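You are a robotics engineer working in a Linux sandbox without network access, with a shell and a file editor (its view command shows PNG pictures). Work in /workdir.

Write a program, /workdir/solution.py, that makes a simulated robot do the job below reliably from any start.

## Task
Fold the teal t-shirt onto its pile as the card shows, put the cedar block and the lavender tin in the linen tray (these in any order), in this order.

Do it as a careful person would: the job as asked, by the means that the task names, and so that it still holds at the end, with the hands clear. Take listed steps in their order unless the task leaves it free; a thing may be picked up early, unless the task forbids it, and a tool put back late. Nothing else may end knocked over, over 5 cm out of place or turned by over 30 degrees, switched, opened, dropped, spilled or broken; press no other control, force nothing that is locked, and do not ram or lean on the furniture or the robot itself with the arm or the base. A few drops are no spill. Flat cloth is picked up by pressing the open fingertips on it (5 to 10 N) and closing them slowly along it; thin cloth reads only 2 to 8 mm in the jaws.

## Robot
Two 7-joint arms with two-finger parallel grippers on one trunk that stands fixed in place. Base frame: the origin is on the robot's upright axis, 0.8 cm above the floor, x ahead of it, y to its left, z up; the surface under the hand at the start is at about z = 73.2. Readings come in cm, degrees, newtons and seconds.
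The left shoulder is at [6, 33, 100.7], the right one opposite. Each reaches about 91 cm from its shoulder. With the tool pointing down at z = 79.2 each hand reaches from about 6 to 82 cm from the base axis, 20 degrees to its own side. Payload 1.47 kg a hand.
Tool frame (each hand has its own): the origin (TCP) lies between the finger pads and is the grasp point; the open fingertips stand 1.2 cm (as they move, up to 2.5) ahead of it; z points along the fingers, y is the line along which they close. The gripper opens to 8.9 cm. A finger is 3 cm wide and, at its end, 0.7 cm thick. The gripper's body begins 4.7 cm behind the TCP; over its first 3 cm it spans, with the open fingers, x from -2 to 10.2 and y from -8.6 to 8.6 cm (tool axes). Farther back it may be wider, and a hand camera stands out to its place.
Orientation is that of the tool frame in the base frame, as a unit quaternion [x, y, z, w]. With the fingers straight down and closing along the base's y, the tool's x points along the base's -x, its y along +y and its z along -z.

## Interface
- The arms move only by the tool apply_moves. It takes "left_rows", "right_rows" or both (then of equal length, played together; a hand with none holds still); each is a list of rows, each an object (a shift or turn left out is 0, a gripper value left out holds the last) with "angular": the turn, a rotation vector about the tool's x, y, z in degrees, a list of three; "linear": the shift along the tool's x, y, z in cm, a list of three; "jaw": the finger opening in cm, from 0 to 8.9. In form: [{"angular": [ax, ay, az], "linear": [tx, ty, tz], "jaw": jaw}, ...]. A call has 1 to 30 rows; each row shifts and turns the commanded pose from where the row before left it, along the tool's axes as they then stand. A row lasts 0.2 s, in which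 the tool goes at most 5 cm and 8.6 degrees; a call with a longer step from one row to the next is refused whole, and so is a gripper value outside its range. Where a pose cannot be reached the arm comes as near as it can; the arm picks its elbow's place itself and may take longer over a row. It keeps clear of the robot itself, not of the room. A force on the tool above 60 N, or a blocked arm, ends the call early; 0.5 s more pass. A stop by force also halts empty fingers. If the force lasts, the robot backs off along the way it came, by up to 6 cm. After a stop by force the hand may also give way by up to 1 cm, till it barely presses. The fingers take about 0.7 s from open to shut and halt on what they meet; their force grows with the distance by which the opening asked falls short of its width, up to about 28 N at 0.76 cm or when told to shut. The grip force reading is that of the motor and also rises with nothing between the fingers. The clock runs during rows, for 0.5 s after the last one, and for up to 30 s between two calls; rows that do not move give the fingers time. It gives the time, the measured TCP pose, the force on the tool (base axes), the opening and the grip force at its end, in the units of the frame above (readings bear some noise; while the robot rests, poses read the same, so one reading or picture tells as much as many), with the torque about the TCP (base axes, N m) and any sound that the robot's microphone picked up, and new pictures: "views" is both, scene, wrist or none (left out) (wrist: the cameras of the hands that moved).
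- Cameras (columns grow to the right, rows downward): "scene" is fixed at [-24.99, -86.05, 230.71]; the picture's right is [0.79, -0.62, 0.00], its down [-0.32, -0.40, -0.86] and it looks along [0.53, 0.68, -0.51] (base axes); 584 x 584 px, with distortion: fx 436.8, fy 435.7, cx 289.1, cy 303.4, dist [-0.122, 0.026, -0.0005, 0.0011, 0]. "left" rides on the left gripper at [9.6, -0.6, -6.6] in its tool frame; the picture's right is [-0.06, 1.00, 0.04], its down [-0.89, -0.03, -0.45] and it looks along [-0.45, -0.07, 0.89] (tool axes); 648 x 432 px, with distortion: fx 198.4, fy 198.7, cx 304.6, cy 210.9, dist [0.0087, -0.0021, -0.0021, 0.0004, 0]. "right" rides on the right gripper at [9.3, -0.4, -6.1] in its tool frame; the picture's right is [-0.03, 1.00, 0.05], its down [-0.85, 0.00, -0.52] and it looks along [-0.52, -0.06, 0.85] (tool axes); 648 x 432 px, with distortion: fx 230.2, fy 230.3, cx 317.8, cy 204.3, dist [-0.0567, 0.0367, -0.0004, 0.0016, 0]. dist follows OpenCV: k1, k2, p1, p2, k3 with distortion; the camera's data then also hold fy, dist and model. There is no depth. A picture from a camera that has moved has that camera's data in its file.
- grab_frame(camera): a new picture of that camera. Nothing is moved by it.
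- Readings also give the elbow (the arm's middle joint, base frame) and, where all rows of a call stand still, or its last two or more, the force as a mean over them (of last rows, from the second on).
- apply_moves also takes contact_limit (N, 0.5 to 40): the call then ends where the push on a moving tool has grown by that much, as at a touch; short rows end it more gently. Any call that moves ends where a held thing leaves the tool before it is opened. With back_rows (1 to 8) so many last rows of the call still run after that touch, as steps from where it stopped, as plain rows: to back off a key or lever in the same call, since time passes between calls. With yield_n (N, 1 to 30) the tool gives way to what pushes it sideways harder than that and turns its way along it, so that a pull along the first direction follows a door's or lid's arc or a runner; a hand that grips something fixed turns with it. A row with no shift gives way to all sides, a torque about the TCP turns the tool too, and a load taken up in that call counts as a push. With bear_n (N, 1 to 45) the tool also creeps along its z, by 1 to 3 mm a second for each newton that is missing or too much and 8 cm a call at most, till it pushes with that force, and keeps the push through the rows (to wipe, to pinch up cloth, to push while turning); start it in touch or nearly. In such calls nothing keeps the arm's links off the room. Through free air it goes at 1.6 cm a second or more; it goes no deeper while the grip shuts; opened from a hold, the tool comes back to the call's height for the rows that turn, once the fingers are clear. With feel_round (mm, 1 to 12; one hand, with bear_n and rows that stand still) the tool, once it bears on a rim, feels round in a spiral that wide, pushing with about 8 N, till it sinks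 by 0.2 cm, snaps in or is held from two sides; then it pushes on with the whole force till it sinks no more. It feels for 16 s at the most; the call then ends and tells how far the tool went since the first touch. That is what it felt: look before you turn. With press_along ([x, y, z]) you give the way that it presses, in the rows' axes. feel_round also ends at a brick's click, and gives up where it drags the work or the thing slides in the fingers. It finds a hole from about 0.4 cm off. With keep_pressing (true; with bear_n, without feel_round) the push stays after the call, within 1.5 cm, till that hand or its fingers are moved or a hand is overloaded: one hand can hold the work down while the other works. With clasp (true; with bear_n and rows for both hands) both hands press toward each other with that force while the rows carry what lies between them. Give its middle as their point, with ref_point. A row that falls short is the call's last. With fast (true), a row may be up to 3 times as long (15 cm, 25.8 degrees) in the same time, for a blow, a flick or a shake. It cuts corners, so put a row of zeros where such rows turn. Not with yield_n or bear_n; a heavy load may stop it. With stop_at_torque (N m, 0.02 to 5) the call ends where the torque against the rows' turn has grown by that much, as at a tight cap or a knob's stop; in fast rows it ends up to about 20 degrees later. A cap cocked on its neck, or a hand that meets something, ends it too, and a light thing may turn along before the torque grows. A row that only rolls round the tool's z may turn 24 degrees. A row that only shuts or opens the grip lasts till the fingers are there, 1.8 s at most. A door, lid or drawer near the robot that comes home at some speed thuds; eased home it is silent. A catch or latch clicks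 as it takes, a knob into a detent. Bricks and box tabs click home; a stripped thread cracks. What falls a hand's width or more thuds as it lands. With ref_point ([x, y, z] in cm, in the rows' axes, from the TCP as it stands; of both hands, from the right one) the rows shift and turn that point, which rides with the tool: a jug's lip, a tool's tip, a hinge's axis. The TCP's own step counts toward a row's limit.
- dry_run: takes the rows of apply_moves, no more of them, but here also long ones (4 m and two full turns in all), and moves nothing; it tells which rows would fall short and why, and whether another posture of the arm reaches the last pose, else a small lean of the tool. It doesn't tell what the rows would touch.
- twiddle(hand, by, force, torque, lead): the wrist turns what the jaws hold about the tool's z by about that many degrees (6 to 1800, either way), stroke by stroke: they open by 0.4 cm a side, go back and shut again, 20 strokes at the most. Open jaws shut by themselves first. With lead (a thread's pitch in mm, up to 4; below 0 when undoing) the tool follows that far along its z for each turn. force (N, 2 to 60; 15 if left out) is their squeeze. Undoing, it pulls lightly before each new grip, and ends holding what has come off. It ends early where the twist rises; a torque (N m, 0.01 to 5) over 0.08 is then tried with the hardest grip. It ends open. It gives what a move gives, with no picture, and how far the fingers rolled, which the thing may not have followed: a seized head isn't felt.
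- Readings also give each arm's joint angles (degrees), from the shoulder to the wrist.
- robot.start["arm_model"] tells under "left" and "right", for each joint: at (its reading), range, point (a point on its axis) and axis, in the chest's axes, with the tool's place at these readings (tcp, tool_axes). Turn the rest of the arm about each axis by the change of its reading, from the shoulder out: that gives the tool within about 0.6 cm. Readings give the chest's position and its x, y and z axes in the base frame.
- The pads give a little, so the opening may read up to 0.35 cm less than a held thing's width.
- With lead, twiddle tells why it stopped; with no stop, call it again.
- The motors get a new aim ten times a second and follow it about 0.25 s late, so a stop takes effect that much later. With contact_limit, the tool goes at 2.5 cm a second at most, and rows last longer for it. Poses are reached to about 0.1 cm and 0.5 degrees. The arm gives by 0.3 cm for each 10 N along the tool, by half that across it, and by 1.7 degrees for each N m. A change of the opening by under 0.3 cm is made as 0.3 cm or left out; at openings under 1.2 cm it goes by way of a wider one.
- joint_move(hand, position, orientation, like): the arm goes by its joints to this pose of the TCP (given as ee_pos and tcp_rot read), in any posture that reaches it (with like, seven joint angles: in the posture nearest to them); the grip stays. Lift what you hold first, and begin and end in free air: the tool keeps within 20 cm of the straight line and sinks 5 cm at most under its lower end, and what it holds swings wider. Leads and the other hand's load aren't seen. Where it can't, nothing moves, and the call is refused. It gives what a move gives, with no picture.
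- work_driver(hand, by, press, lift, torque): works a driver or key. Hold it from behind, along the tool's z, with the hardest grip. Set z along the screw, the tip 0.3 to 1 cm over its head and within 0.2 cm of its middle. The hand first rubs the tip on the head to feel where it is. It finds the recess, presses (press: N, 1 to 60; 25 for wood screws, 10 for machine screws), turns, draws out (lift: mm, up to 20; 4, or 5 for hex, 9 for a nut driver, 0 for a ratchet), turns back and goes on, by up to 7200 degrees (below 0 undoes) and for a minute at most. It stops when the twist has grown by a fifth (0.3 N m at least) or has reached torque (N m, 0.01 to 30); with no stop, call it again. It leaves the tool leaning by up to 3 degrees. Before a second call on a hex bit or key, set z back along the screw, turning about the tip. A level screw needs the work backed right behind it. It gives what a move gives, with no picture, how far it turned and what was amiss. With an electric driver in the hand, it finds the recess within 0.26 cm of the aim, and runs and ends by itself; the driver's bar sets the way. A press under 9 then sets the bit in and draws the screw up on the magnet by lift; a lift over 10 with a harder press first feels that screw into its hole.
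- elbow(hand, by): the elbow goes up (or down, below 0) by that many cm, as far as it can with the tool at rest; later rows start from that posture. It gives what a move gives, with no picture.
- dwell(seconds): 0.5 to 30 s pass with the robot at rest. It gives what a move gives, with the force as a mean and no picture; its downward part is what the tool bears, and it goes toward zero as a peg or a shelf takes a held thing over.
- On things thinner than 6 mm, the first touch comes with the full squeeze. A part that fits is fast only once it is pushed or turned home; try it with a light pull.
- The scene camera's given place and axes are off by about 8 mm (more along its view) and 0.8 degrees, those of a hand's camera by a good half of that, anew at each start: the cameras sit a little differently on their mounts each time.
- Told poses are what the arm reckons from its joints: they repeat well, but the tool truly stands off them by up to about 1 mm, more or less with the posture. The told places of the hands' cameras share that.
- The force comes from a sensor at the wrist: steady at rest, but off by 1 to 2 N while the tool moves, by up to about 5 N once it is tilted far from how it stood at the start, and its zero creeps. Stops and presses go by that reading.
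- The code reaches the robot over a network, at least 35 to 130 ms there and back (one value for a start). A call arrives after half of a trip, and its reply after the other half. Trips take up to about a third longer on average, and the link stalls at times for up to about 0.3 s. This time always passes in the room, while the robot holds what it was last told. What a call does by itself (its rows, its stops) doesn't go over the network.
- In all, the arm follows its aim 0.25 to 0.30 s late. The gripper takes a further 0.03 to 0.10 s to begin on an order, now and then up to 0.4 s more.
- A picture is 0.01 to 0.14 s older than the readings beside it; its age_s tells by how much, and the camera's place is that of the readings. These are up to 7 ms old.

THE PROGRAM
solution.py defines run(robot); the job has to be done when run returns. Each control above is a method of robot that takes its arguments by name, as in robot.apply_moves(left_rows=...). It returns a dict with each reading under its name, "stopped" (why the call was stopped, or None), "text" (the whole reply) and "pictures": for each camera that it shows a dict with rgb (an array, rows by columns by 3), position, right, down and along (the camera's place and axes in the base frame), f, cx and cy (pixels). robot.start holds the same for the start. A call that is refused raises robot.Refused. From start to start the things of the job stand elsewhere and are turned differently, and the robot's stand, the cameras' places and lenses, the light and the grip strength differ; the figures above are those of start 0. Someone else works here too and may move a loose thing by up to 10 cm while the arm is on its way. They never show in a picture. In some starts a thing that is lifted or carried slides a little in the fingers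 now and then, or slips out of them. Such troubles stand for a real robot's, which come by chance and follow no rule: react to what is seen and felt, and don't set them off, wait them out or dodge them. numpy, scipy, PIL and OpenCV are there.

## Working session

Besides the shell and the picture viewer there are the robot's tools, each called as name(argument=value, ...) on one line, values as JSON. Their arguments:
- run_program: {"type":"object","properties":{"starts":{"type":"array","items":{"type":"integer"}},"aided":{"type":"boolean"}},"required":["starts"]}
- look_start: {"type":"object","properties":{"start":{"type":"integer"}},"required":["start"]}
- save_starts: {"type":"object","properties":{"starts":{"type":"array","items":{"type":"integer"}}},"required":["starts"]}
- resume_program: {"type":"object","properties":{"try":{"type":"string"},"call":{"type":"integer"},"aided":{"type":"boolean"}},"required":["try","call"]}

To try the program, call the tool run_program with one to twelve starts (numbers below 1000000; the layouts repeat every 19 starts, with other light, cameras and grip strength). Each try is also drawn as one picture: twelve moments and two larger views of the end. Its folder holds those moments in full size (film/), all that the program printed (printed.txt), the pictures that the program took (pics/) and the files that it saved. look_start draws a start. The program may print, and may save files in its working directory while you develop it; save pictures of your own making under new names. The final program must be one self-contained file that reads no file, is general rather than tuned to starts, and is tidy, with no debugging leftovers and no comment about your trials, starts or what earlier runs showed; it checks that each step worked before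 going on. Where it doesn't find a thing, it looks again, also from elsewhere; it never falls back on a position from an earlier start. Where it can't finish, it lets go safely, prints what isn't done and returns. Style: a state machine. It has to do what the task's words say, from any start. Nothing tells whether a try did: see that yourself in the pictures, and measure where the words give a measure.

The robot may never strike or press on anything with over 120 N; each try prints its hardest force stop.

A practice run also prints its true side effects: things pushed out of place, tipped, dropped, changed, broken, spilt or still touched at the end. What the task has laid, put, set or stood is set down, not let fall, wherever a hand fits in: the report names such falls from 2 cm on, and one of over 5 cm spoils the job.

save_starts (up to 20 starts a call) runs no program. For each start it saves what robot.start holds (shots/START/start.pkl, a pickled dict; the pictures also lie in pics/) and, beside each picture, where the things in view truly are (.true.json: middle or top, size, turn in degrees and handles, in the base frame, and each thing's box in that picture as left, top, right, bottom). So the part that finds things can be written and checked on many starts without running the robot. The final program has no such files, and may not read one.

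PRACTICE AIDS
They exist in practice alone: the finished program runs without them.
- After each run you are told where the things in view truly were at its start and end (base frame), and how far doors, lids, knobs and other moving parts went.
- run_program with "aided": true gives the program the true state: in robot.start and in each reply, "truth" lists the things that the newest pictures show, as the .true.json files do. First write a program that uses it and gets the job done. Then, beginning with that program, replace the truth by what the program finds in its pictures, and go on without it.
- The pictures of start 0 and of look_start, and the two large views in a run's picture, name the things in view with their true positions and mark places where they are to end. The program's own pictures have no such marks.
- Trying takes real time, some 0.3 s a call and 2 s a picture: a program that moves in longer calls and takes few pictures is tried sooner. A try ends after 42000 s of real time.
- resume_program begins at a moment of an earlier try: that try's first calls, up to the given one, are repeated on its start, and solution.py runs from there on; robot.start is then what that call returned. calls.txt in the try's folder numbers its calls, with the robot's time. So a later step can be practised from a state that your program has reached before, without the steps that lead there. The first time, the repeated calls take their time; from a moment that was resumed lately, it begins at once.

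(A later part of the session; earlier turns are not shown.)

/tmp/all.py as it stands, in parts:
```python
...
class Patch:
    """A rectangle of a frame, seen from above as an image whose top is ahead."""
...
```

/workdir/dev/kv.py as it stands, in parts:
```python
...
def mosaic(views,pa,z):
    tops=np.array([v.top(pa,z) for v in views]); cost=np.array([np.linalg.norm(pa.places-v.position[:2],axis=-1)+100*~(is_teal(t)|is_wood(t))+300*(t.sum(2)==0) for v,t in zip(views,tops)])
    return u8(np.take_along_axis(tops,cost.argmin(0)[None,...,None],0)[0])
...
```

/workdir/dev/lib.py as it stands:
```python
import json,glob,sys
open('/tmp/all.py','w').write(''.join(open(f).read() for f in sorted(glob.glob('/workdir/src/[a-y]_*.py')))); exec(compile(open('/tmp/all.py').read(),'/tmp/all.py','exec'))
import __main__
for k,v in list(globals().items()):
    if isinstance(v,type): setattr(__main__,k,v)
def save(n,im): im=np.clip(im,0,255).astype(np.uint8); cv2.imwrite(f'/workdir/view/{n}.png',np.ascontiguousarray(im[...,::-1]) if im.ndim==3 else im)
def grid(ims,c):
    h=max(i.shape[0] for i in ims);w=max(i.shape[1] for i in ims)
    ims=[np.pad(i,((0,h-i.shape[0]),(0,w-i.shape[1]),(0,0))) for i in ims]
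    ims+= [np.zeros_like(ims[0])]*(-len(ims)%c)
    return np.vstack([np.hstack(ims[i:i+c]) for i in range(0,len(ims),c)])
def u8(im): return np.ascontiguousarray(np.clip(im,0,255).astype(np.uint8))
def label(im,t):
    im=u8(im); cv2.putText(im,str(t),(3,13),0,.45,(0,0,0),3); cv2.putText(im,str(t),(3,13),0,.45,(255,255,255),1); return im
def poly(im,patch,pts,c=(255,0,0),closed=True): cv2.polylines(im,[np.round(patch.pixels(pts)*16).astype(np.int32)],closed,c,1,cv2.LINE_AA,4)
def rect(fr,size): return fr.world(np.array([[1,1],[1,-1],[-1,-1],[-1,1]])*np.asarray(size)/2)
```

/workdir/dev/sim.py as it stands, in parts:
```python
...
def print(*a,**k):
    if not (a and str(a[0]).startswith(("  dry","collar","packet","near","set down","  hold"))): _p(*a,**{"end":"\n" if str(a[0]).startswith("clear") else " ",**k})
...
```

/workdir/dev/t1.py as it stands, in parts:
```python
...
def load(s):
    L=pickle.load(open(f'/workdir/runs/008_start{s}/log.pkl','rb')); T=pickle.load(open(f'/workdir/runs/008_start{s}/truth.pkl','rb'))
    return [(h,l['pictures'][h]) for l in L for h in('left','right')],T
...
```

```bash
cd /workdir; ls -d runs/012_*; grep -n -A22 "def spread" dev/d_job12.py | cut -c1-170; for d in runs/012_* runs/015_*; do echo $d $(grep -E "keep|^STATE spread|^spread|HITCH" $d/printed.txt | tr -d '\n' | sed 's/  keep //g; s/STATE //g' | cut -c1-200); done
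```

```text
runs/012_start106
runs/012_start11
runs/012_start13
runs/012_start19
runs/012_start20
runs/012_start3
runs/012_start30
runs/012_start4
runs/012_start49
runs/012_start6
runs/012_start68
runs/012_start87
266:    def spread(self):
267-        """Lifts the shirt by its shoulders or hem and draws it flat.
268-
269-        It lands face down if each hand holds its own side of it. Where the arms would have to cross for that,
270-        it is laid crosswise first, so that the hands can change places.
271-        """
272-        lie, cloth, (point, normal) = self.lie, self.cloth, self.mark
273-        rims = [lie.place(point * [1, side]) for side in (1, -1)]
274-        outs = [unit(lie.place((point + 0.1 * normal) * [1, side]) - rim) for side, rim in zip((1, -1), rims)]
275-        rims = [cloth.edge(rim - 4 * out, out) if self.mark is not HEM_CORNER else cloth.corner(rim, out)
276-                for rim, out in zip(rims, outs)]
277-        easy = (0, 1) if rims[0][1] > rims[1][1] else (1, 0)
278-        proper = easy if self.face_down is None else (0, 1) if self.face_down else (1, 0)
279-
280-        def choices():
281-            for order in (proper, proper[::-1]):
282-                across = unit(rims[order[0]] - rims[order[1]])
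283-                for skew, tilt in ((15, 35), (30, 50), (45, 55)) if across[1] > -0.45 else ():
284-                    grips = {}
285-                    for hand, index in zip(HANDS, order):
286-                        rim, out, away = rims[index], outs[index], SIDE[hand] * across
287-                        least = tilt if away[0] < -0.5 else 0 if away[0] > 0.5 else 20
288-                        axes = grip_axes(hand, at(rim, self.z), 90 - skew * SIDE[hand], least)
runs/012_start106 1 survey2 pile3 clothspread t 38.9spread [31.5 12. ] proper False span 22.0 yaw -4HITCH a pose was out of reach4 cloth5 trail6 trail7 cloth8 trail9 trail10 clothspread t 173.8spread [31.5 12. ] proper
runs/012_start11 1 survey2 pile3 cloth4 clothHITCH a pose was out of reach5 cloth
runs/012_start13 1 survey2 pile3 cloth4 trail5 trail6 trail7 trailHITCH no two far tips were found8 clothHITCH stopped in row 7 (right hand): the held thing left the tool; the commanded pose is now the measured one9 c
runs/012_start19 1 survey2 pile3 cloth4 trail5 trail6 clothHITCH stopped in row 12 (left hand): the held thing left the tool; the commanded pose is now the measured one7 cloth8 trail9 trail10 clothspread t 166.8spread
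runs/012_start20 1 survey2 pile3 cloth4 trail5 trail6 clothspread t 97.8spread [31.5 12. ] proper True span 21.6 yaw -307 cloth8 trail9 trail10 clothspread t 178.0spread [31.5 12. ] proper True span 21.8 yaw -3411 clo
runs/012_start3 1 survey2 pile3 cloth4 trailHITCH a pose was out of reach5 cloth6 trailHITCH a pose was out of reach7 cloth8 trailHITCH a pose was out of reach9 clothHITCH the cloth is not in the fingers10 cloth11 tr
runs/012_start30 1 survey2 pile3 cloth4 cloth5 cloth6 clothHITCH a pose was out of reachHITCH a pose was out of reachHITCH a pose was out of reachHITCH a pose was out of reachHITCH a pose was out of reachHITCH a pose
runs/012_start4 1 survey2 pile3 cloth4 trail5 trail6 clothspread t 93.3spread [31.5 12. ] proper True span 21.7 yaw 38HITCH a pose was out of reach7 clothspread t 103.4spread [31.5 12. ] proper True span 21.6 yaw 42H
runs/012_start49 1 survey2 pile3 clothspread t 37.5spread [31.5 12. ] proper True span 22.0 yaw -44 clothspread t 58.5spread [31.5 12. ] proper True span 21.7 yaw 15 cloth
runs/012_start6 1 survey2 pile3 cloth4 trail5 trail6 clothspread t 94.7spread [31.5 12. ] proper False span 21.8 yaw -447 clothHITCH a pose was out of reach8 clothHITCH a pose was out of reach9 clothHITCH a pose was
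runs/012_start68 1 survey2 pile3 clothspread t 36.0spread [28.8 17. ] proper True span 32.2 yaw -44 clothspread t 57.1spread [28.8 17. ] proper True span 31.4 yaw -8HITCH a pinch took no cloth5 cloth
runs/012_start87 1 survey2 pile3 clothspread t 38.4spread [ 0. 13.3] proper True span 21.9 yaw -4HITCH a pose was out of reach4 clothHITCH the shirt is not in view5 clothHITCH the shirt is not in view6 clothHITCH the
runs/015_start0 1 survey2 pile3 cloth4 trail5 trail6 clothspread t 104.5spread span 25.1 yaw -327 cloth8 cloth9 cloth10 cloth11 trail12 trail13 cloth14 trail15 trail
runs/015_start1 1 survey2 pile3 cloth4 trail5 trail6 cloth7 trail8 trail9 cloth10 trail11 trail12 clothspread t 226.5spread span 34.5 yaw -3313 cloth14 cloth15 cloth
runs/015_start10 1 survey2 pile3 cloth4 trail5 trail6 clothHITCH the cloth is not in the fingers7 cloth8 trail9 trail10 cloth11 trail12 trail13 clothspread t 244.4spread span 35.3 yaw -214 cloth15 cloth16 cloth
runs/015_start11 1 survey2 pile3 clothHITCH a pinch took no cloth4 cloth
runs/015_start2 1 survey2 pile3 cloth4 trail5 trail6 cloth7 trail8 trail9 cloth10 trail11 trail12 trail13 cloth14 trail15 trail
runs/015_start3 1 survey2 pile3 cloth4 trail5 trail6 cloth7 trail8 trail9 cloth10 trail11 trail12 cloth13 trail14 trail
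runs/015_start30 1 survey2 pile3 cloth4 cloth5 cloth6 cloth7 final
runs/015_start49 1 survey2 pile3 cloth4 cloth5 cloth6 cloth7 final
runs/015_start5 1 survey2 pile3 cloth4 trail5 trail6 cloth7 trail8 trail9 clothspread t 167.7spread span 32.9 yaw 2910 cloth11 cloth12 cloth13 clothHITCH the cloth is not in the fingers14 clothHITCH the cloth is not
runs/015_start68 1 survey2 pile3 clothHITCH a pinch took no cloth4 cloth
runs/015_start7 1 survey2 pile3 cloth4 trail5 trail6 clothHITCH the cloth is not in the fingers7 cloth8 trail9 trail10 trail11 clothHITCH the cloth is not in the fingers12 cloth13 trail14 trail
runs/015_start87 1 survey2 pile3 cloth4 cloth5 cloth6 cloth7 final
```

```bash
cd /workdir/dev; cat > /tmp/o.py <<'E'
import sys; sys.path.insert(0,'/workdir/dev')
from kv import *
ims=[]
for d in sorted(glob.glob('/workdir/runs/01[25]_*')):
    sp=None
    for l in open(d+'/printed.txt'):
        if l.startswith('spread'): sp=l[7:19]
        if l.startswith('HITCH'): sp=None
        w=l.split()
        if sp and w[:1]==['keep'] and w[2]=='cloth':
            try:
                k=pickle.load(open(f'{d}/k{int(w[1]):03d}_cloth.pkl','rb')); views,work,z=k[:3]
                ims.append(label(mosaic(views,Patch(work,(-4,47),(-26,26),4.5),z+.3),d[15:17]+'_'+d[23:]+' '+sp))
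            except Exception as e: print(d,e)
            sp=None
save('a',grid(ims,8))
E
python3 /tmp/o.py
```

```text
(no output)
```

View /workdir/view/a.png

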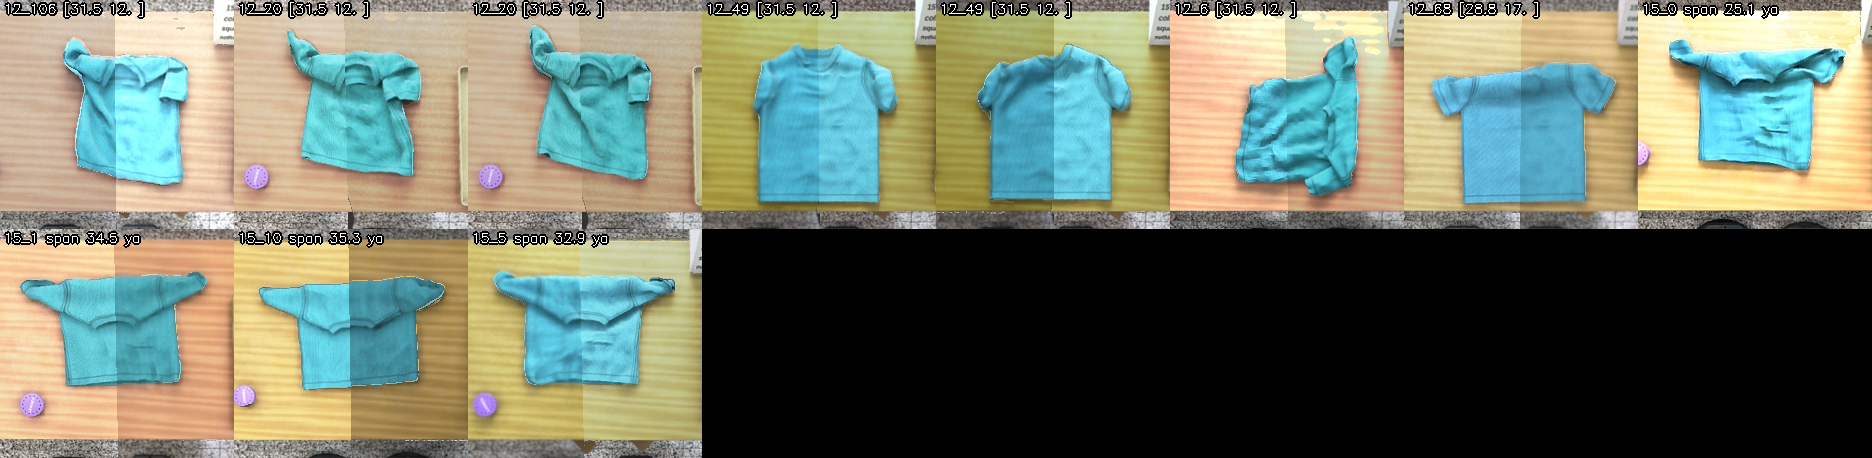

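```bash
cd /workdir; wc -l src/*.py; cat src/a_base.py
```

```text
  269 src/a_base.py
  253 src/b_eyes.py
  151 src/c_shirt.py
  254 src/d_job.py
  420 src/e_fold.py
  113 src/f_things.py
   51 src/z_dev.py
 1511 total
"""Folds the teal t-shirt onto its pile, then puts the cedar block and the lavender tin in the tray.

Lengths are in cm, angles in degrees and places in the base frame. Poses of a hand are those of its
fingertips. The job is a state machine (class Job): each state looks, acts and names the next state.
"""
from collections import Counter, namedtuple
import os, pickle, time, re  #D

import cv2
import numpy as np
from scipy import ndimage
from scipy.optimize import least_squares, minimize
from scipy.spatial.transform import Rotation

HANDS = ("left", "right")
SIDE = {"left": 1, "right": -1}
OTHER = {"left": "right", "right": "left"}
UP = np.array([0.0, 0.0, 1.0])
WIDE = 8.9                  # the jaws' widest opening
FINGER_HALF_WIDTH = 1.45
FINGER_LENGTH = 2.5         # from the TCP to the tips of nearly shut fingers
CAMERA_MOUNT = np.array([9.5, 0.0, -6.4])
CAMERA_DOWN_TILT = 29       # the tilt at which a hand's camera looks straight down
EASY_STRETCH = 61.0
FULL_STRETCH = 64.0
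ELBOW_UP = [20, -10, 0, 120, 0, 45, 0]
ROUGH_TABLE_Z = 73.7
T0 = time.time()  #D
START = int(os.getcwd().split('start')[-1].split('_')[0]) if 'start' in os.getcwd() else -1  #D
np.set_printoptions(precision=1, suppress=True, linewidth=200)  #D
KEPT = [0]  #D
def keep(name, thing):  #D
    KEPT[0] += 1; print('  keep', KEPT[0], name)  #D
    import __main__  #D
    for k, v in list(globals().items()):  #D
        if isinstance(v, type) and v.__module__ == '<run_path>': v.__module__ = '__main__'; setattr(__main__, k, v)  #D
    if START >= 0: pickle.dump(thing, open(f'k{KEPT[0]:03d}_{name}.pkl', 'wb'))  #D


class Hitch(Exception):
    """A step did not go as planned."""


# ---------------------------------------------------------------- geometry

def turn(axis, degrees):
    return Rotation.from_euler(axis, degrees, degrees=True).as_matrix()


def heading(degrees):
    return np.array([np.cos(np.radians(degrees)), np.sin(np.radians(degrees))])


def bearing(vector):
    return float(np.degrees(np.arctan2(vector[1], vector[0])))


def wrap(degrees, period=360.0):
    return (degrees + period / 2) % period - period / 2


def length(vector):
    return float(np.linalg.norm(vector))


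def unit(vector):
    return np.asarray(vector, float) / max(length(vector), 1e-9)


def at(xy, z):
    return np.array([xy[0], xy[1], z], float)


def blend(axes, other, share):
    """The orientation that lies this share of the way from one to the other."""
    return axes @ Rotation.from_rotvec(Rotation.from_matrix(axes.T @ other).as_rotvec() * share).as_matrix()


class Frame:
    """A level frame with coordinates (ahead, left)."""

    def __init__(self, origin, yaw):
        self.origin = np.array(origin[:2], float)
        self.yaw = float(yaw)
        self.axes = np.array([heading(yaw), heading(yaw + 90)])
        self.ahead, self.left = self.axes

    def world(self, local):
        return self.origin + np.asarray(local, float) @ self.axes

    def local(self, world):
        return (np.asarray(world, float)[..., :2] - self.origin) @ self.axes.T


# ---------------------------------------------------------------- the arms

Goal = namedtuple("Goal", "tip axes jaw", defaults=(None, None, None))


def aim(yaw, tilt):
    """Tool axes with the fingers tilted from straight down toward yaw, and the camera on that side."""
    return turn("z", yaw) @ turn("y", -tilt) @ np.diag([1.0, -1.0, -1.0])


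def tip_offset(axes):
    """From the TCP to the lowest edge of the fingertips."""
    return axes @ [-FINGER_HALF_WIDTH * np.clip(axes[2, 0] / 0.4, -1, 1), 0, FINGER_LENGTH]


def shoulder(hand):
    return np.array([6.0, 33.0 * SIDE[hand], 100.7])


def outward(hand, place):
    """The bearing of a place from a hand's shoulder."""
    return bearing(np.asarray(place)[:2] - shoulder(hand)[:2])


def stretch(hand, tip, axes):
    """How far the upper arm and the forearm have to span for this pose."""
    wrist = tip - tip_offset(axes) - 24.7 * axes[:, 2] - shoulder(hand)
    along = wrist @ axes[:, 2]
    return float(np.hypot(along, np.sqrt(max(wrist @ wrist - along ** 2, 0)) - 7.6))


def reaching(hand, tip, yaw, least=0, most=65):
    """The axes of this yaw with the least tilt at which the hand reaches the place with ease."""
    choices = [aim(yaw, tilt) for tilt in np.arange(least, most + 1, 2.5)]
    spans = np.array([stretch(hand, tip, axes) for axes in choices])
    return choices[int(np.argmax(spans <= max(EASY_STRETCH, spans.min() + 0.5)))]


def leaning(axes, toward, degrees):
    """These axes with the fingers swung toward a bearing."""
    return Rotation.from_rotvec(at(heading(toward - 90), 0) * degrees, degrees=True).as_matrix() @ axes


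def within_reach(hand, goal, limit=FULL_STRETCH):
    """The goal with the fingers swung outward, and then drawn in, as far as the arm's length demands."""
    tip, axes = goal.tip, goal.axes
    while stretch(hand, tip, axes) > limit:
        swung = leaning(axes, outward(hand, tip), 2)
        if swung[2, 2] < -0.4 and stretch(hand, tip, swung) < stretch(hand, tip, axes) - 0.1:
            axes = swung
        else:
            tip = tip - at(0.3 * heading(outward(hand, tip)), 0)
    return Goal(tip, axes, goal.jaw)


def camera_at(place, yaw=0, tilt=CAMERA_DOWN_TILT):
    """The goal that brings a hand's camera to this place, with the fingers out of the way."""
    axes = aim(yaw, tilt)
    return Goal(np.asarray(place, float) - axes @ CAMERA_MOUNT + tip_offset(axes), axes, WIDE)


class Leg:
    """A straight move of one or both hands to their goals; with ramp the jaws move evenly along it."""

    def __init__(self, goals, rows=1, step=4.8, ramp=False):
        self.goals, self.rows, self.step, self.ramp = goals, rows, step, ramp


class Arms:
    """Moves the hands through legs and keeps the newest readings."""

    def __init__(self, robot):
        self.robot = robot
        self.reply = robot.start
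        self.jaw = dict.fromkeys(HANDS, WIDE)
        self.sunk = dict.fromkeys(HANDS, 0.0)   # how far a pressing hand's aim lies under its place

    def axes(self, hand):
        return Rotation.from_quat(self.reply[hand + "_tcp_rot"]).as_matrix()

    def tip(self, hand):
        return np.array(self.reply[hand + "_ee_pos"], float) + tip_offset(self.axes(hand))

    def gap(self, hand):
        return float(self.reply[hand + "_finger_gap"])

    def joints(self, hand):
        return np.array(self.reply[hand + "_joint angles"], float)

    def force(self, hand):
        return np.array(self.reply[hand + "_force"], float)

    def _tracks(self, legs, coarse=False):
        """For each hand that the legs name, its poses row by row, from where it is aimed now."""
        tracks = {hand: [Goal(self.tip(hand) - self.sunk[hand] * UP, self.axes(hand), self.jaw[hand])]
                  for hand in HANDS if any(hand in leg.goals for leg in legs)}
        for leg in legs:
            count, ends = leg.rows, {}
            for hand, track in tracks.items():
                now = track[-1]
                end = Goal(*(old if new is None else new for old, new in zip(now, leg.goals.get(hand, Goal()))))
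                end = within_reach(hand, end)
                angle = Rotation.from_matrix(now.axes.T @ end.axes).magnitude()
                count = max(count, int(np.ceil(max((length(end.tip - now.tip) + 6 * angle) / leg.step,
                                                   np.degrees(angle) / 8.4))))
                ends[hand] = now, end
            count = 1 if coarse else count
            for hand, (now, end) in ends.items():
                for share in np.arange(1, count + 1) / count:
                    jaw = now.jaw + (end.jaw - now.jaw) * share if leg.ramp else end.jaw
                    tracks[hand].append(Goal(now.tip + (end.tip - now.tip) * share,
                                             blend(now.axes, end.axes, share), jaw))
        return tracks

    @staticmethod
    def _rows(track):
        rows = []
        for now, then in zip(track, track[1:]):
            shift = (then.tip - tip_offset(then.axes)) - (now.tip - tip_offset(now.axes))
            row = {"linear": (now.axes.T @ shift).tolist(),
                   "angular": Rotation.from_matrix(now.axes.T @ then.axes).as_rotvec(degrees=True).tolist()}
            if then.jaw != now.jaw:
                row["jaw"] = float(np.clip(then.jaw, 0, WIDE))
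            rows.append(row)
        return rows

    def move(self, *legs, **options):
        """Plays the legs. Tells whether a touch that was asked for ended them; any other stop is a hitch."""
        tracks = self._tracks(legs)
        count = len(next(iter(tracks.values()))) - 1
        t = self.reply['time_s']  #D
        for first in range(0, count, 30):
            parts = {hand: track[first:first + 31] for hand, track in tracks.items()}
            try:
                self.reply = self.robot.apply_moves(
                    **{hand + "_rows": self._rows(part) for hand, part in parts.items()}, **options)
            except self.robot.Refused as refusal:
                raise Hitch(f"a move was refused: {refusal}") from refusal
            self.show(count, t)  #D
            for hand, part in parts.items():
                self.jaw[hand] = part[-1].jaw
                self.sunk[hand] = 0.4 if "bear_n" in options else 0.0
            if self.reply["stopped"] and "contact_limit" in options:
                return True
            if self.reply["stopped"] or "out of reach" in self.reply["text"]:
                raise Hitch(self.reply["stopped"] or "a pose was out of reach")
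        return False

    def can_move(self, *legs):
        """Whether the arms reach every pose of these legs without meeting each other."""
        rows = {hand + "_rows": self._rows(track) for hand, track in self._tracks(legs, coarse=True).items()}
        try:
            text = self.robot.dry_run(**rows)["text"]
            if 'fall short' in text: print('  dry n', re.sub(r'hand would fall short: row [0-9, ]*|\(1 is at the shoulder\)', '', text).replace('\n', ' ')[:250])  #D
            return "fall short" not in text
        except self.robot.Refused:
            return False

    def show(self, count, t):  #D
        import inspect; L = self.reply; f = inspect.currentframe().f_back.f_back  #D
        print(f"  {f.f_code.co_name} n{count} dt{L['time_s']-t:.1f} t{L['time_s']:.0f} r{time.time()-T0:.0f}", *[f"| {h[0]} {self.tip(h)} F{length(self.force(h)):.0f} {self.gap(h)} q{self.joints(h).astype(int)}" for h in HANDS], 'STOP ' + L['stopped'][:70] if L['stopped'] else '')  #D
        for l in L['text'].split('\n'):  #D
            if not l.startswith(('time_s', 'left_', 'right_', 'chest', 'head pan', 'stopped', 'left joints', 'right joints', 'pictures')): print('     !', l[:220])  #D
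    def swing(self, hand, goal, like=ELBOW_UP):
        """Brings an arm to a goal by its joints, in the posture that leaves it the most room."""
        try:
            self.reply = self.robot.joint_move(
                hand=hand, position=(goal.tip - tip_offset(goal.axes)).tolist(),
                orientation=Rotation.from_matrix(goal.axes).as_quat().tolist(), like=like)
        except self.robot.Refused as refusal:
            raise Hitch(f"a move by the joints was refused: {refusal}") from refusal
        self.sunk[hand] = 0.0
        self.show(0, 0)  #D
```

```bash
cd /workdir; cat src/d_job.py
```

```text
# ---------------------------------------------------------------- the job

Grip = namedtuple("Grip", "place axes out")   # out: the way to the cloth's edge, where the moving finger starts
HEM_CORNER = np.array([0.0, 13.3]), unit([-1, 1])     # a point of the outline and the way out there
CUFF = np.array([26.3, 21.0]), unit([0.2, 1])
CUFF_HOLD = np.array([25.7, 19.2])
HEM_HOLD = np.array([1.3, 11.5])
CUFF_LOOP, HEM_LOOP = 1.8, 2.5      # what cloth takes up when it is laid against the way that it leaves the fingers
SKEW = 20                   # how far the closing line may be off the way to the edge
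POSTURES = (35, 20), (52, 20), (60, 35)
HANG_AHEAD = 37.0           # how far from the table's edge the hanging shirt is let down
NEAR_FOLD = 3.0             # and how far from it the first crease lies
HALF_WIDTH = 7.6
CREASES = np.array([6.7, 7.7])
WAY, CENTRE, SINK, DRAG_HIGH, DRAG_STEP, OUT_BACK, OUT_LOW = 1, 23.5, 21, 5, 3, 5, 14
LEAST = 0  #D
SLACK = 0.5                 # what a crease's round takes from the width
FOLDED_LENGTH = 18.0
FOLDED_SIZE = np.array([FOLDED_LENGTH, 2 * HALF_WIDTH])
FINDERS = {"lavender tin": find_tin, "cedar block": find_block}
PILE_HEIGHT = 4.4
TRAY_FLOOR = 0.4
STOW_TILT = 32              # keeps the hand clear of both the pile and the card
CARRY_HEIGHT = 4.2          # of the fingertips, so that what they hold just clears the tray's rim
BITE = 2.7
HEM_BITE = 1.8
HEM_INSET = 2.2
CREASE_BITE = 3.6
HELD_LENGTH = 3.3
LAY_REST = 1.8
HEM_OVER = 2.3
PAT_JAW = 6.4
PAT_FORCE = 5
PATS = [(ahead, left) for ahead in (-6, -2, 2) for left in (1.8, -1.8)]
LAY_DRAG = 4
FAR_SHORT, FAR_REST, FAR_SWEEP = 2.0, 1.5, 2.0
CUFF_TRAVEL, HEM_TRAVEL, FLIP_TRAVEL = 23.6, 8.6, 3.6
HEM_DRIFT = 0.3
EDGE_LEAN = 20
LAY_ROLL = 45
FORCE = None  #D
ARC = 0.85
PULL = 12
HEM_TILT = 15
HEM_WIDEN = 0
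TURN_JAWS = 5.0, 8.0
HEM_AHEAD = 3.8
LEFT_ASKEW, HEM_ASIDE = 17, 5
TURN_SKEW, TURN_TILT = 30, 20


def grip_axes(hand, tip, closing, least=0, skew=0):
    """Axes within reach at which the fingers close along this bearing, give or take the skew, or as nearly as can be."""
    easy = outward(hand, tip) - 10 * SIDE[hand]
    off = wrap(closing + 90 - easy, 180)
    off -= np.clip(off, -skew, skew)
    for share in np.linspace(1, 0, 11):
        axes = reaching(hand, tip, easy + off * share, least)
        if stretch(hand, tip, axes) < FULL_STRETCH - 1.5:
            break
    return axes


def finger_toward(axes, way):
    """The level direction of the finger that lies this way; zero if neither does."""
    share = axes[:2, 1] @ unit(way)
    return axes[:2, 1] * np.sign(share) * (abs(share) > 0.4)


def mirrored(point, line):
    along = unit(line[1] - line[0])
    return 2 * (line[0] + along * ((point - line[0]) @ along)) - point


def first(choices, complaint):
    for choice in choices:
        if choice is not None:
            return choice
    raise Hitch(complaint)


class Job:
    def __init__(self, robot):
        self.robot, self.arms = robot, Arms(robot)
        self.errors = dict.fromkeys(HANDS, np.zeros(6))
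        self.casts = dict.fromkeys(HANDS, np.ones(3))
        self.z = ROUGH_TABLE_Z
        self.work = Frame((48, 0), 0)       # on the table's near edge, in the middle of the free room
        self.table = self.pile = self.tray = None
        self.cloth = self.lie = self.face_down = self.oblong = None
        self.laid = None
        self.folds = self.spreads = 0
        self.smoothed = False
        self.things, self.stowed = {}, {}
        self.wanted = self.carrier = None

    # ------------------------------------------------------------ looking

    def spot(self, ahead, left, height):
        """A place over the free part of the table, measured from the middle of its near edge."""
        return at(self.work.world([ahead, left]), self.z + height)

    def view(self, hand):
        return View(self.robot.grab_frame(camera=hand)["pictures"][hand], self.errors[hand], self.casts[hand])

    def look(self, goals, hands=None):
        self.arms.move(Leg(goals), Leg({}))
        return [self.view(hand) for hand in hands or goals]

    def parked(self, hand):
        return camera_at([52, self.work.origin[1] / 2 + 40 * SIDE[hand], self.z + 36])

    def unwind(self, hand):
        """Brings an arm back to its roomy posture if its joints have wound up."""
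        if np.abs(self.arms.joints(hand)[[0, 2, 4]]).max() > 70:
            self.arms.swing(hand, self.parked(hand))

    def lift_hands(self):
        low = {hand: self.arms.tip(hand) for hand in HANDS if self.arms.tip(hand)[2] < self.z + 14}
        if low:
            self.arms.move(Leg({hand: Goal(at(tip[:2] + [0, 4 * SIDE[hand]], self.z + 15)) for hand, tip in low.items()}))
        for hand in HANDS:
            self.unwind(hand)

    def look_down(self, place, height):
        """A view from above this place, by the nearer hand."""
        hand = "left" if place[1] > 0 else "right"
        self.lift_hands()
        view, = self.look({hand: camera_at(at(place, self.z + height), self.work.yaw),
                           OTHER[hand]: self.parked(OTHER[hand])}, [hand])
        keep('down', ([view], self.work, self.z, self.arms.reply.get('truth')))  #D
        return view

    def seek(self, name, finder, near, farther=()):
        """Looks from above this place, then from round about it and from farther places, till the finder succeeds."""
        places = [near + shift for shift in np.array([(0, 0), (-7, 5), (5, -7)])] + list(farther)
        return first((finder(self.look_down(place, 32)) for place in places), f"the {name} was not found")

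    def seek_thing(self, name):
        def finder(view):
            places = self.table.places
            return FINDERS[name](view, self.table, self.z, (self.work.local(places)[..., 0] > 0.5) & ~self.in_tray(places, -2.5))

        near = self.things[name].frame.origin - [8, 0] if name in self.things else self.work.world([5, 25])
        self.things[name] = self.seek(name, finder, near, self.work.world([(12, 48), (28, 25), (12, 0), (28, -10)]))

    def in_tray(self, places, margin=0.0):
        ahead, left = np.moveaxis(self.tray.frame.local(places), -1, 0)
        return (ahead < margin) & (np.abs(left) < self.tray.width / 2 + margin)

    def look_at_pile(self):
        def finder(view):
            pile = find_pile(view, Patch.around(self.pile.frame.origin, 22, 8), self.pile.top, self.work.yaw)
            tray = pile and find_tray(view, self.z, pile)
            return tray and (pile, tray)

        pile, self.tray = self.seek("pile in its tray", finder, self.pile.frame.origin + 3 * self.work.ahead)
        yaw = pile.frame.yaw + np.clip(wrap(self.tray.frame.yaw - pile.frame.yaw, 180), -3, 3)
        self.pile = pile._replace(frame=Frame(pile.frame.origin, yaw))

    def look_at_cloth(self):
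        self.lift_hands()
        views = self.look({hand: camera_at(self.spot(11, 14 * SIDE[hand], 43), self.work.yaw, 38) for hand in HANDS})
        keep('cloth', (views, self.work, self.z + .35 * self.folds, self.arms.reply.get('truth')))  #D
        return Cloth(views, self.table, self.z + 0.3 + 0.35 * self.folds)

    def touch(self, hand, place, z):
        """The height of the surface at this place, which is at about z."""
        axes = reaching(hand, at(place, z), outward(hand, place) / 2)
        self.arms.move(Leg({hand: Goal(at(place, z + 12), axes, 2.0)}), Leg({hand: Goal(at(place, z + 2.5))}))
        if not self.arms.move(Leg({hand: Goal(at(place, z - 3))}, step=0.25), contact_limit=3):
            raise Hitch("no surface was felt")
        self.arms.move(Leg({hand: Goal()}, rows=5), bear_n=2, press_along=(axes.T @ -UP).tolist())
        height = self.arms.tip(hand)[2]
        self.arms.move(Leg({hand: Goal(at(place, z + 12))}))
        return height

    # ------------------------------------------------------------ handling cloth

    def approach(self, grips, opening=4.0):
        """The legs that bring the open fingers down on the cloth."""
        starts = {hand: at(grip.place + finger_toward(grip.axes, grip.out) * (opening - 0.4) / 2,
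                           self.z + 0.7 + abs(grip.axes[2, 1]) * (opening / 2 + 0.7)) for hand, grip in grips.items()}
        return [Leg({hand: Goal(starts[hand] + 6 * UP, grips[hand].axes, opening) for hand in grips}),
                Leg({hand: Goal(starts[hand]) for hand in grips}, rows=3)]

    def pinch(self, grips, opening=4.0):
        """Tells whether each hand holds cloth after a pinch on the table."""
        self.arms.move(*self.approach(grips, opening))
        self.squeeze(grips, opening)
        return self.holding(grips)

    def squeeze(self, grips, opening):
        """Presses the open fingertips on the cloth and shuts them along it."""
        down = unit(sum(grip.axes.T @ -UP for grip in grips.values()))
        shut = {hand: Goal(at(grip.place, self.arms.tip(hand)[2] - abs(grip.axes[2, 1]) * (opening - 1) / 2) + 0.01,
                           None, 0.0) for hand, grip in grips.items()}
        self.arms.move(Leg({}, rows=3), Leg(shut, rows=5, ramp=True), bear_n=6, press_along=down.tolist())

    def take(self, grips, opening):
        if not self.pinch(grips, opening):
            raise Hitch("a pinch took no cloth")

    def holding(self, hands):
        return all(0.06 < self.arms.gap(hand) < 2.5 for hand in hands)

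    def carry(self, hands, *legs, **options):
        self.arms.move(*legs, **options)
        if not self.holding(hands):
            raise Hitch("the cloth is not in the fingers")

    def let_go(self, ways, sweep=2.0):
        """Opens the fingers toward the cloth's edge, strokes the pinched bit out that way and lifts."""
        opened, swept, lifted = {}, {}, {}
        for hand, way in ways.items():
            tip = self.arms.tip(hand) + at(1.3 * finger_toward(self.arms.axes(hand), way), 0)
            opened[hand] = Goal(tip + 0.05 * UP, None, 3.0)
            swept[hand] = Goal(tip + at(sweep * way, 0.3))
            lifted[hand] = Goal(tip + at(1.25 * sweep * way, 6))
        self.arms.move(Leg(opened, rows=3, ramp=True), Leg(swept, rows=2), Leg(lifted))

    def carried(self, hand, tip, least=30):
        return Goal(tip, reaching(hand, tip, outward(hand, tip) - 10 * SIDE[hand], least, 80))

    def trail(self, hand, way):
        """Lets the hanging shirt down in the free room, moving left (1) or right (-1), and lets go of it."""
        self.arms.move(Leg({hand: self.carried(hand, self.spot(20, -14 * way, 42))}),
                       Leg({hand: self.carried(hand, self.spot(20, 12 * way, 1.5))}))
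        self.let_go({hand: np.zeros(2)})

    def both(self, ahead, left, height, span):
        """Goals for the two hands that hold the cloth between them."""
        return {hand: self.carried(hand, self.spot(ahead, left + side * span / 2, height), min(12 + 1.5 * ahead, 30))
                for hand, side in SIDE.items()}

    def tip_grip(self, hand, cloth, tip, bite=BITE, least=0):
        out = cloth.way_out(tip)
        place = tip - bite * out
        return Grip(place, grip_axes(hand, at(place, self.z), bearing(out), least), out)

    def arc(self, grips, ends, rest):
        """The legs that carry pinched cloth over to the end grips, at this height over the table."""
        count = max(8, int(max(length(ends[hand].place - grips[hand].place) for hand in grips) / 2.5))
        legs = []
        for angle in np.linspace(0, np.pi, count + 1)[1:]:
            share, goals = (1 - np.cos(angle)) / 2, {}
            for hand, grip in grips.items():
                way = ends[hand].place - grip.place
                height = 0.5 + (rest - 0.5) * share + ARC * length(way) / 2 * np.sin(angle)
                goals[hand] = Goal(at(grip.place + way * share, self.z + height),
                                   blend(grip.axes, ends[hand].axes, share), 0.0)
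            legs.append(Leg(goals))
        return legs
```

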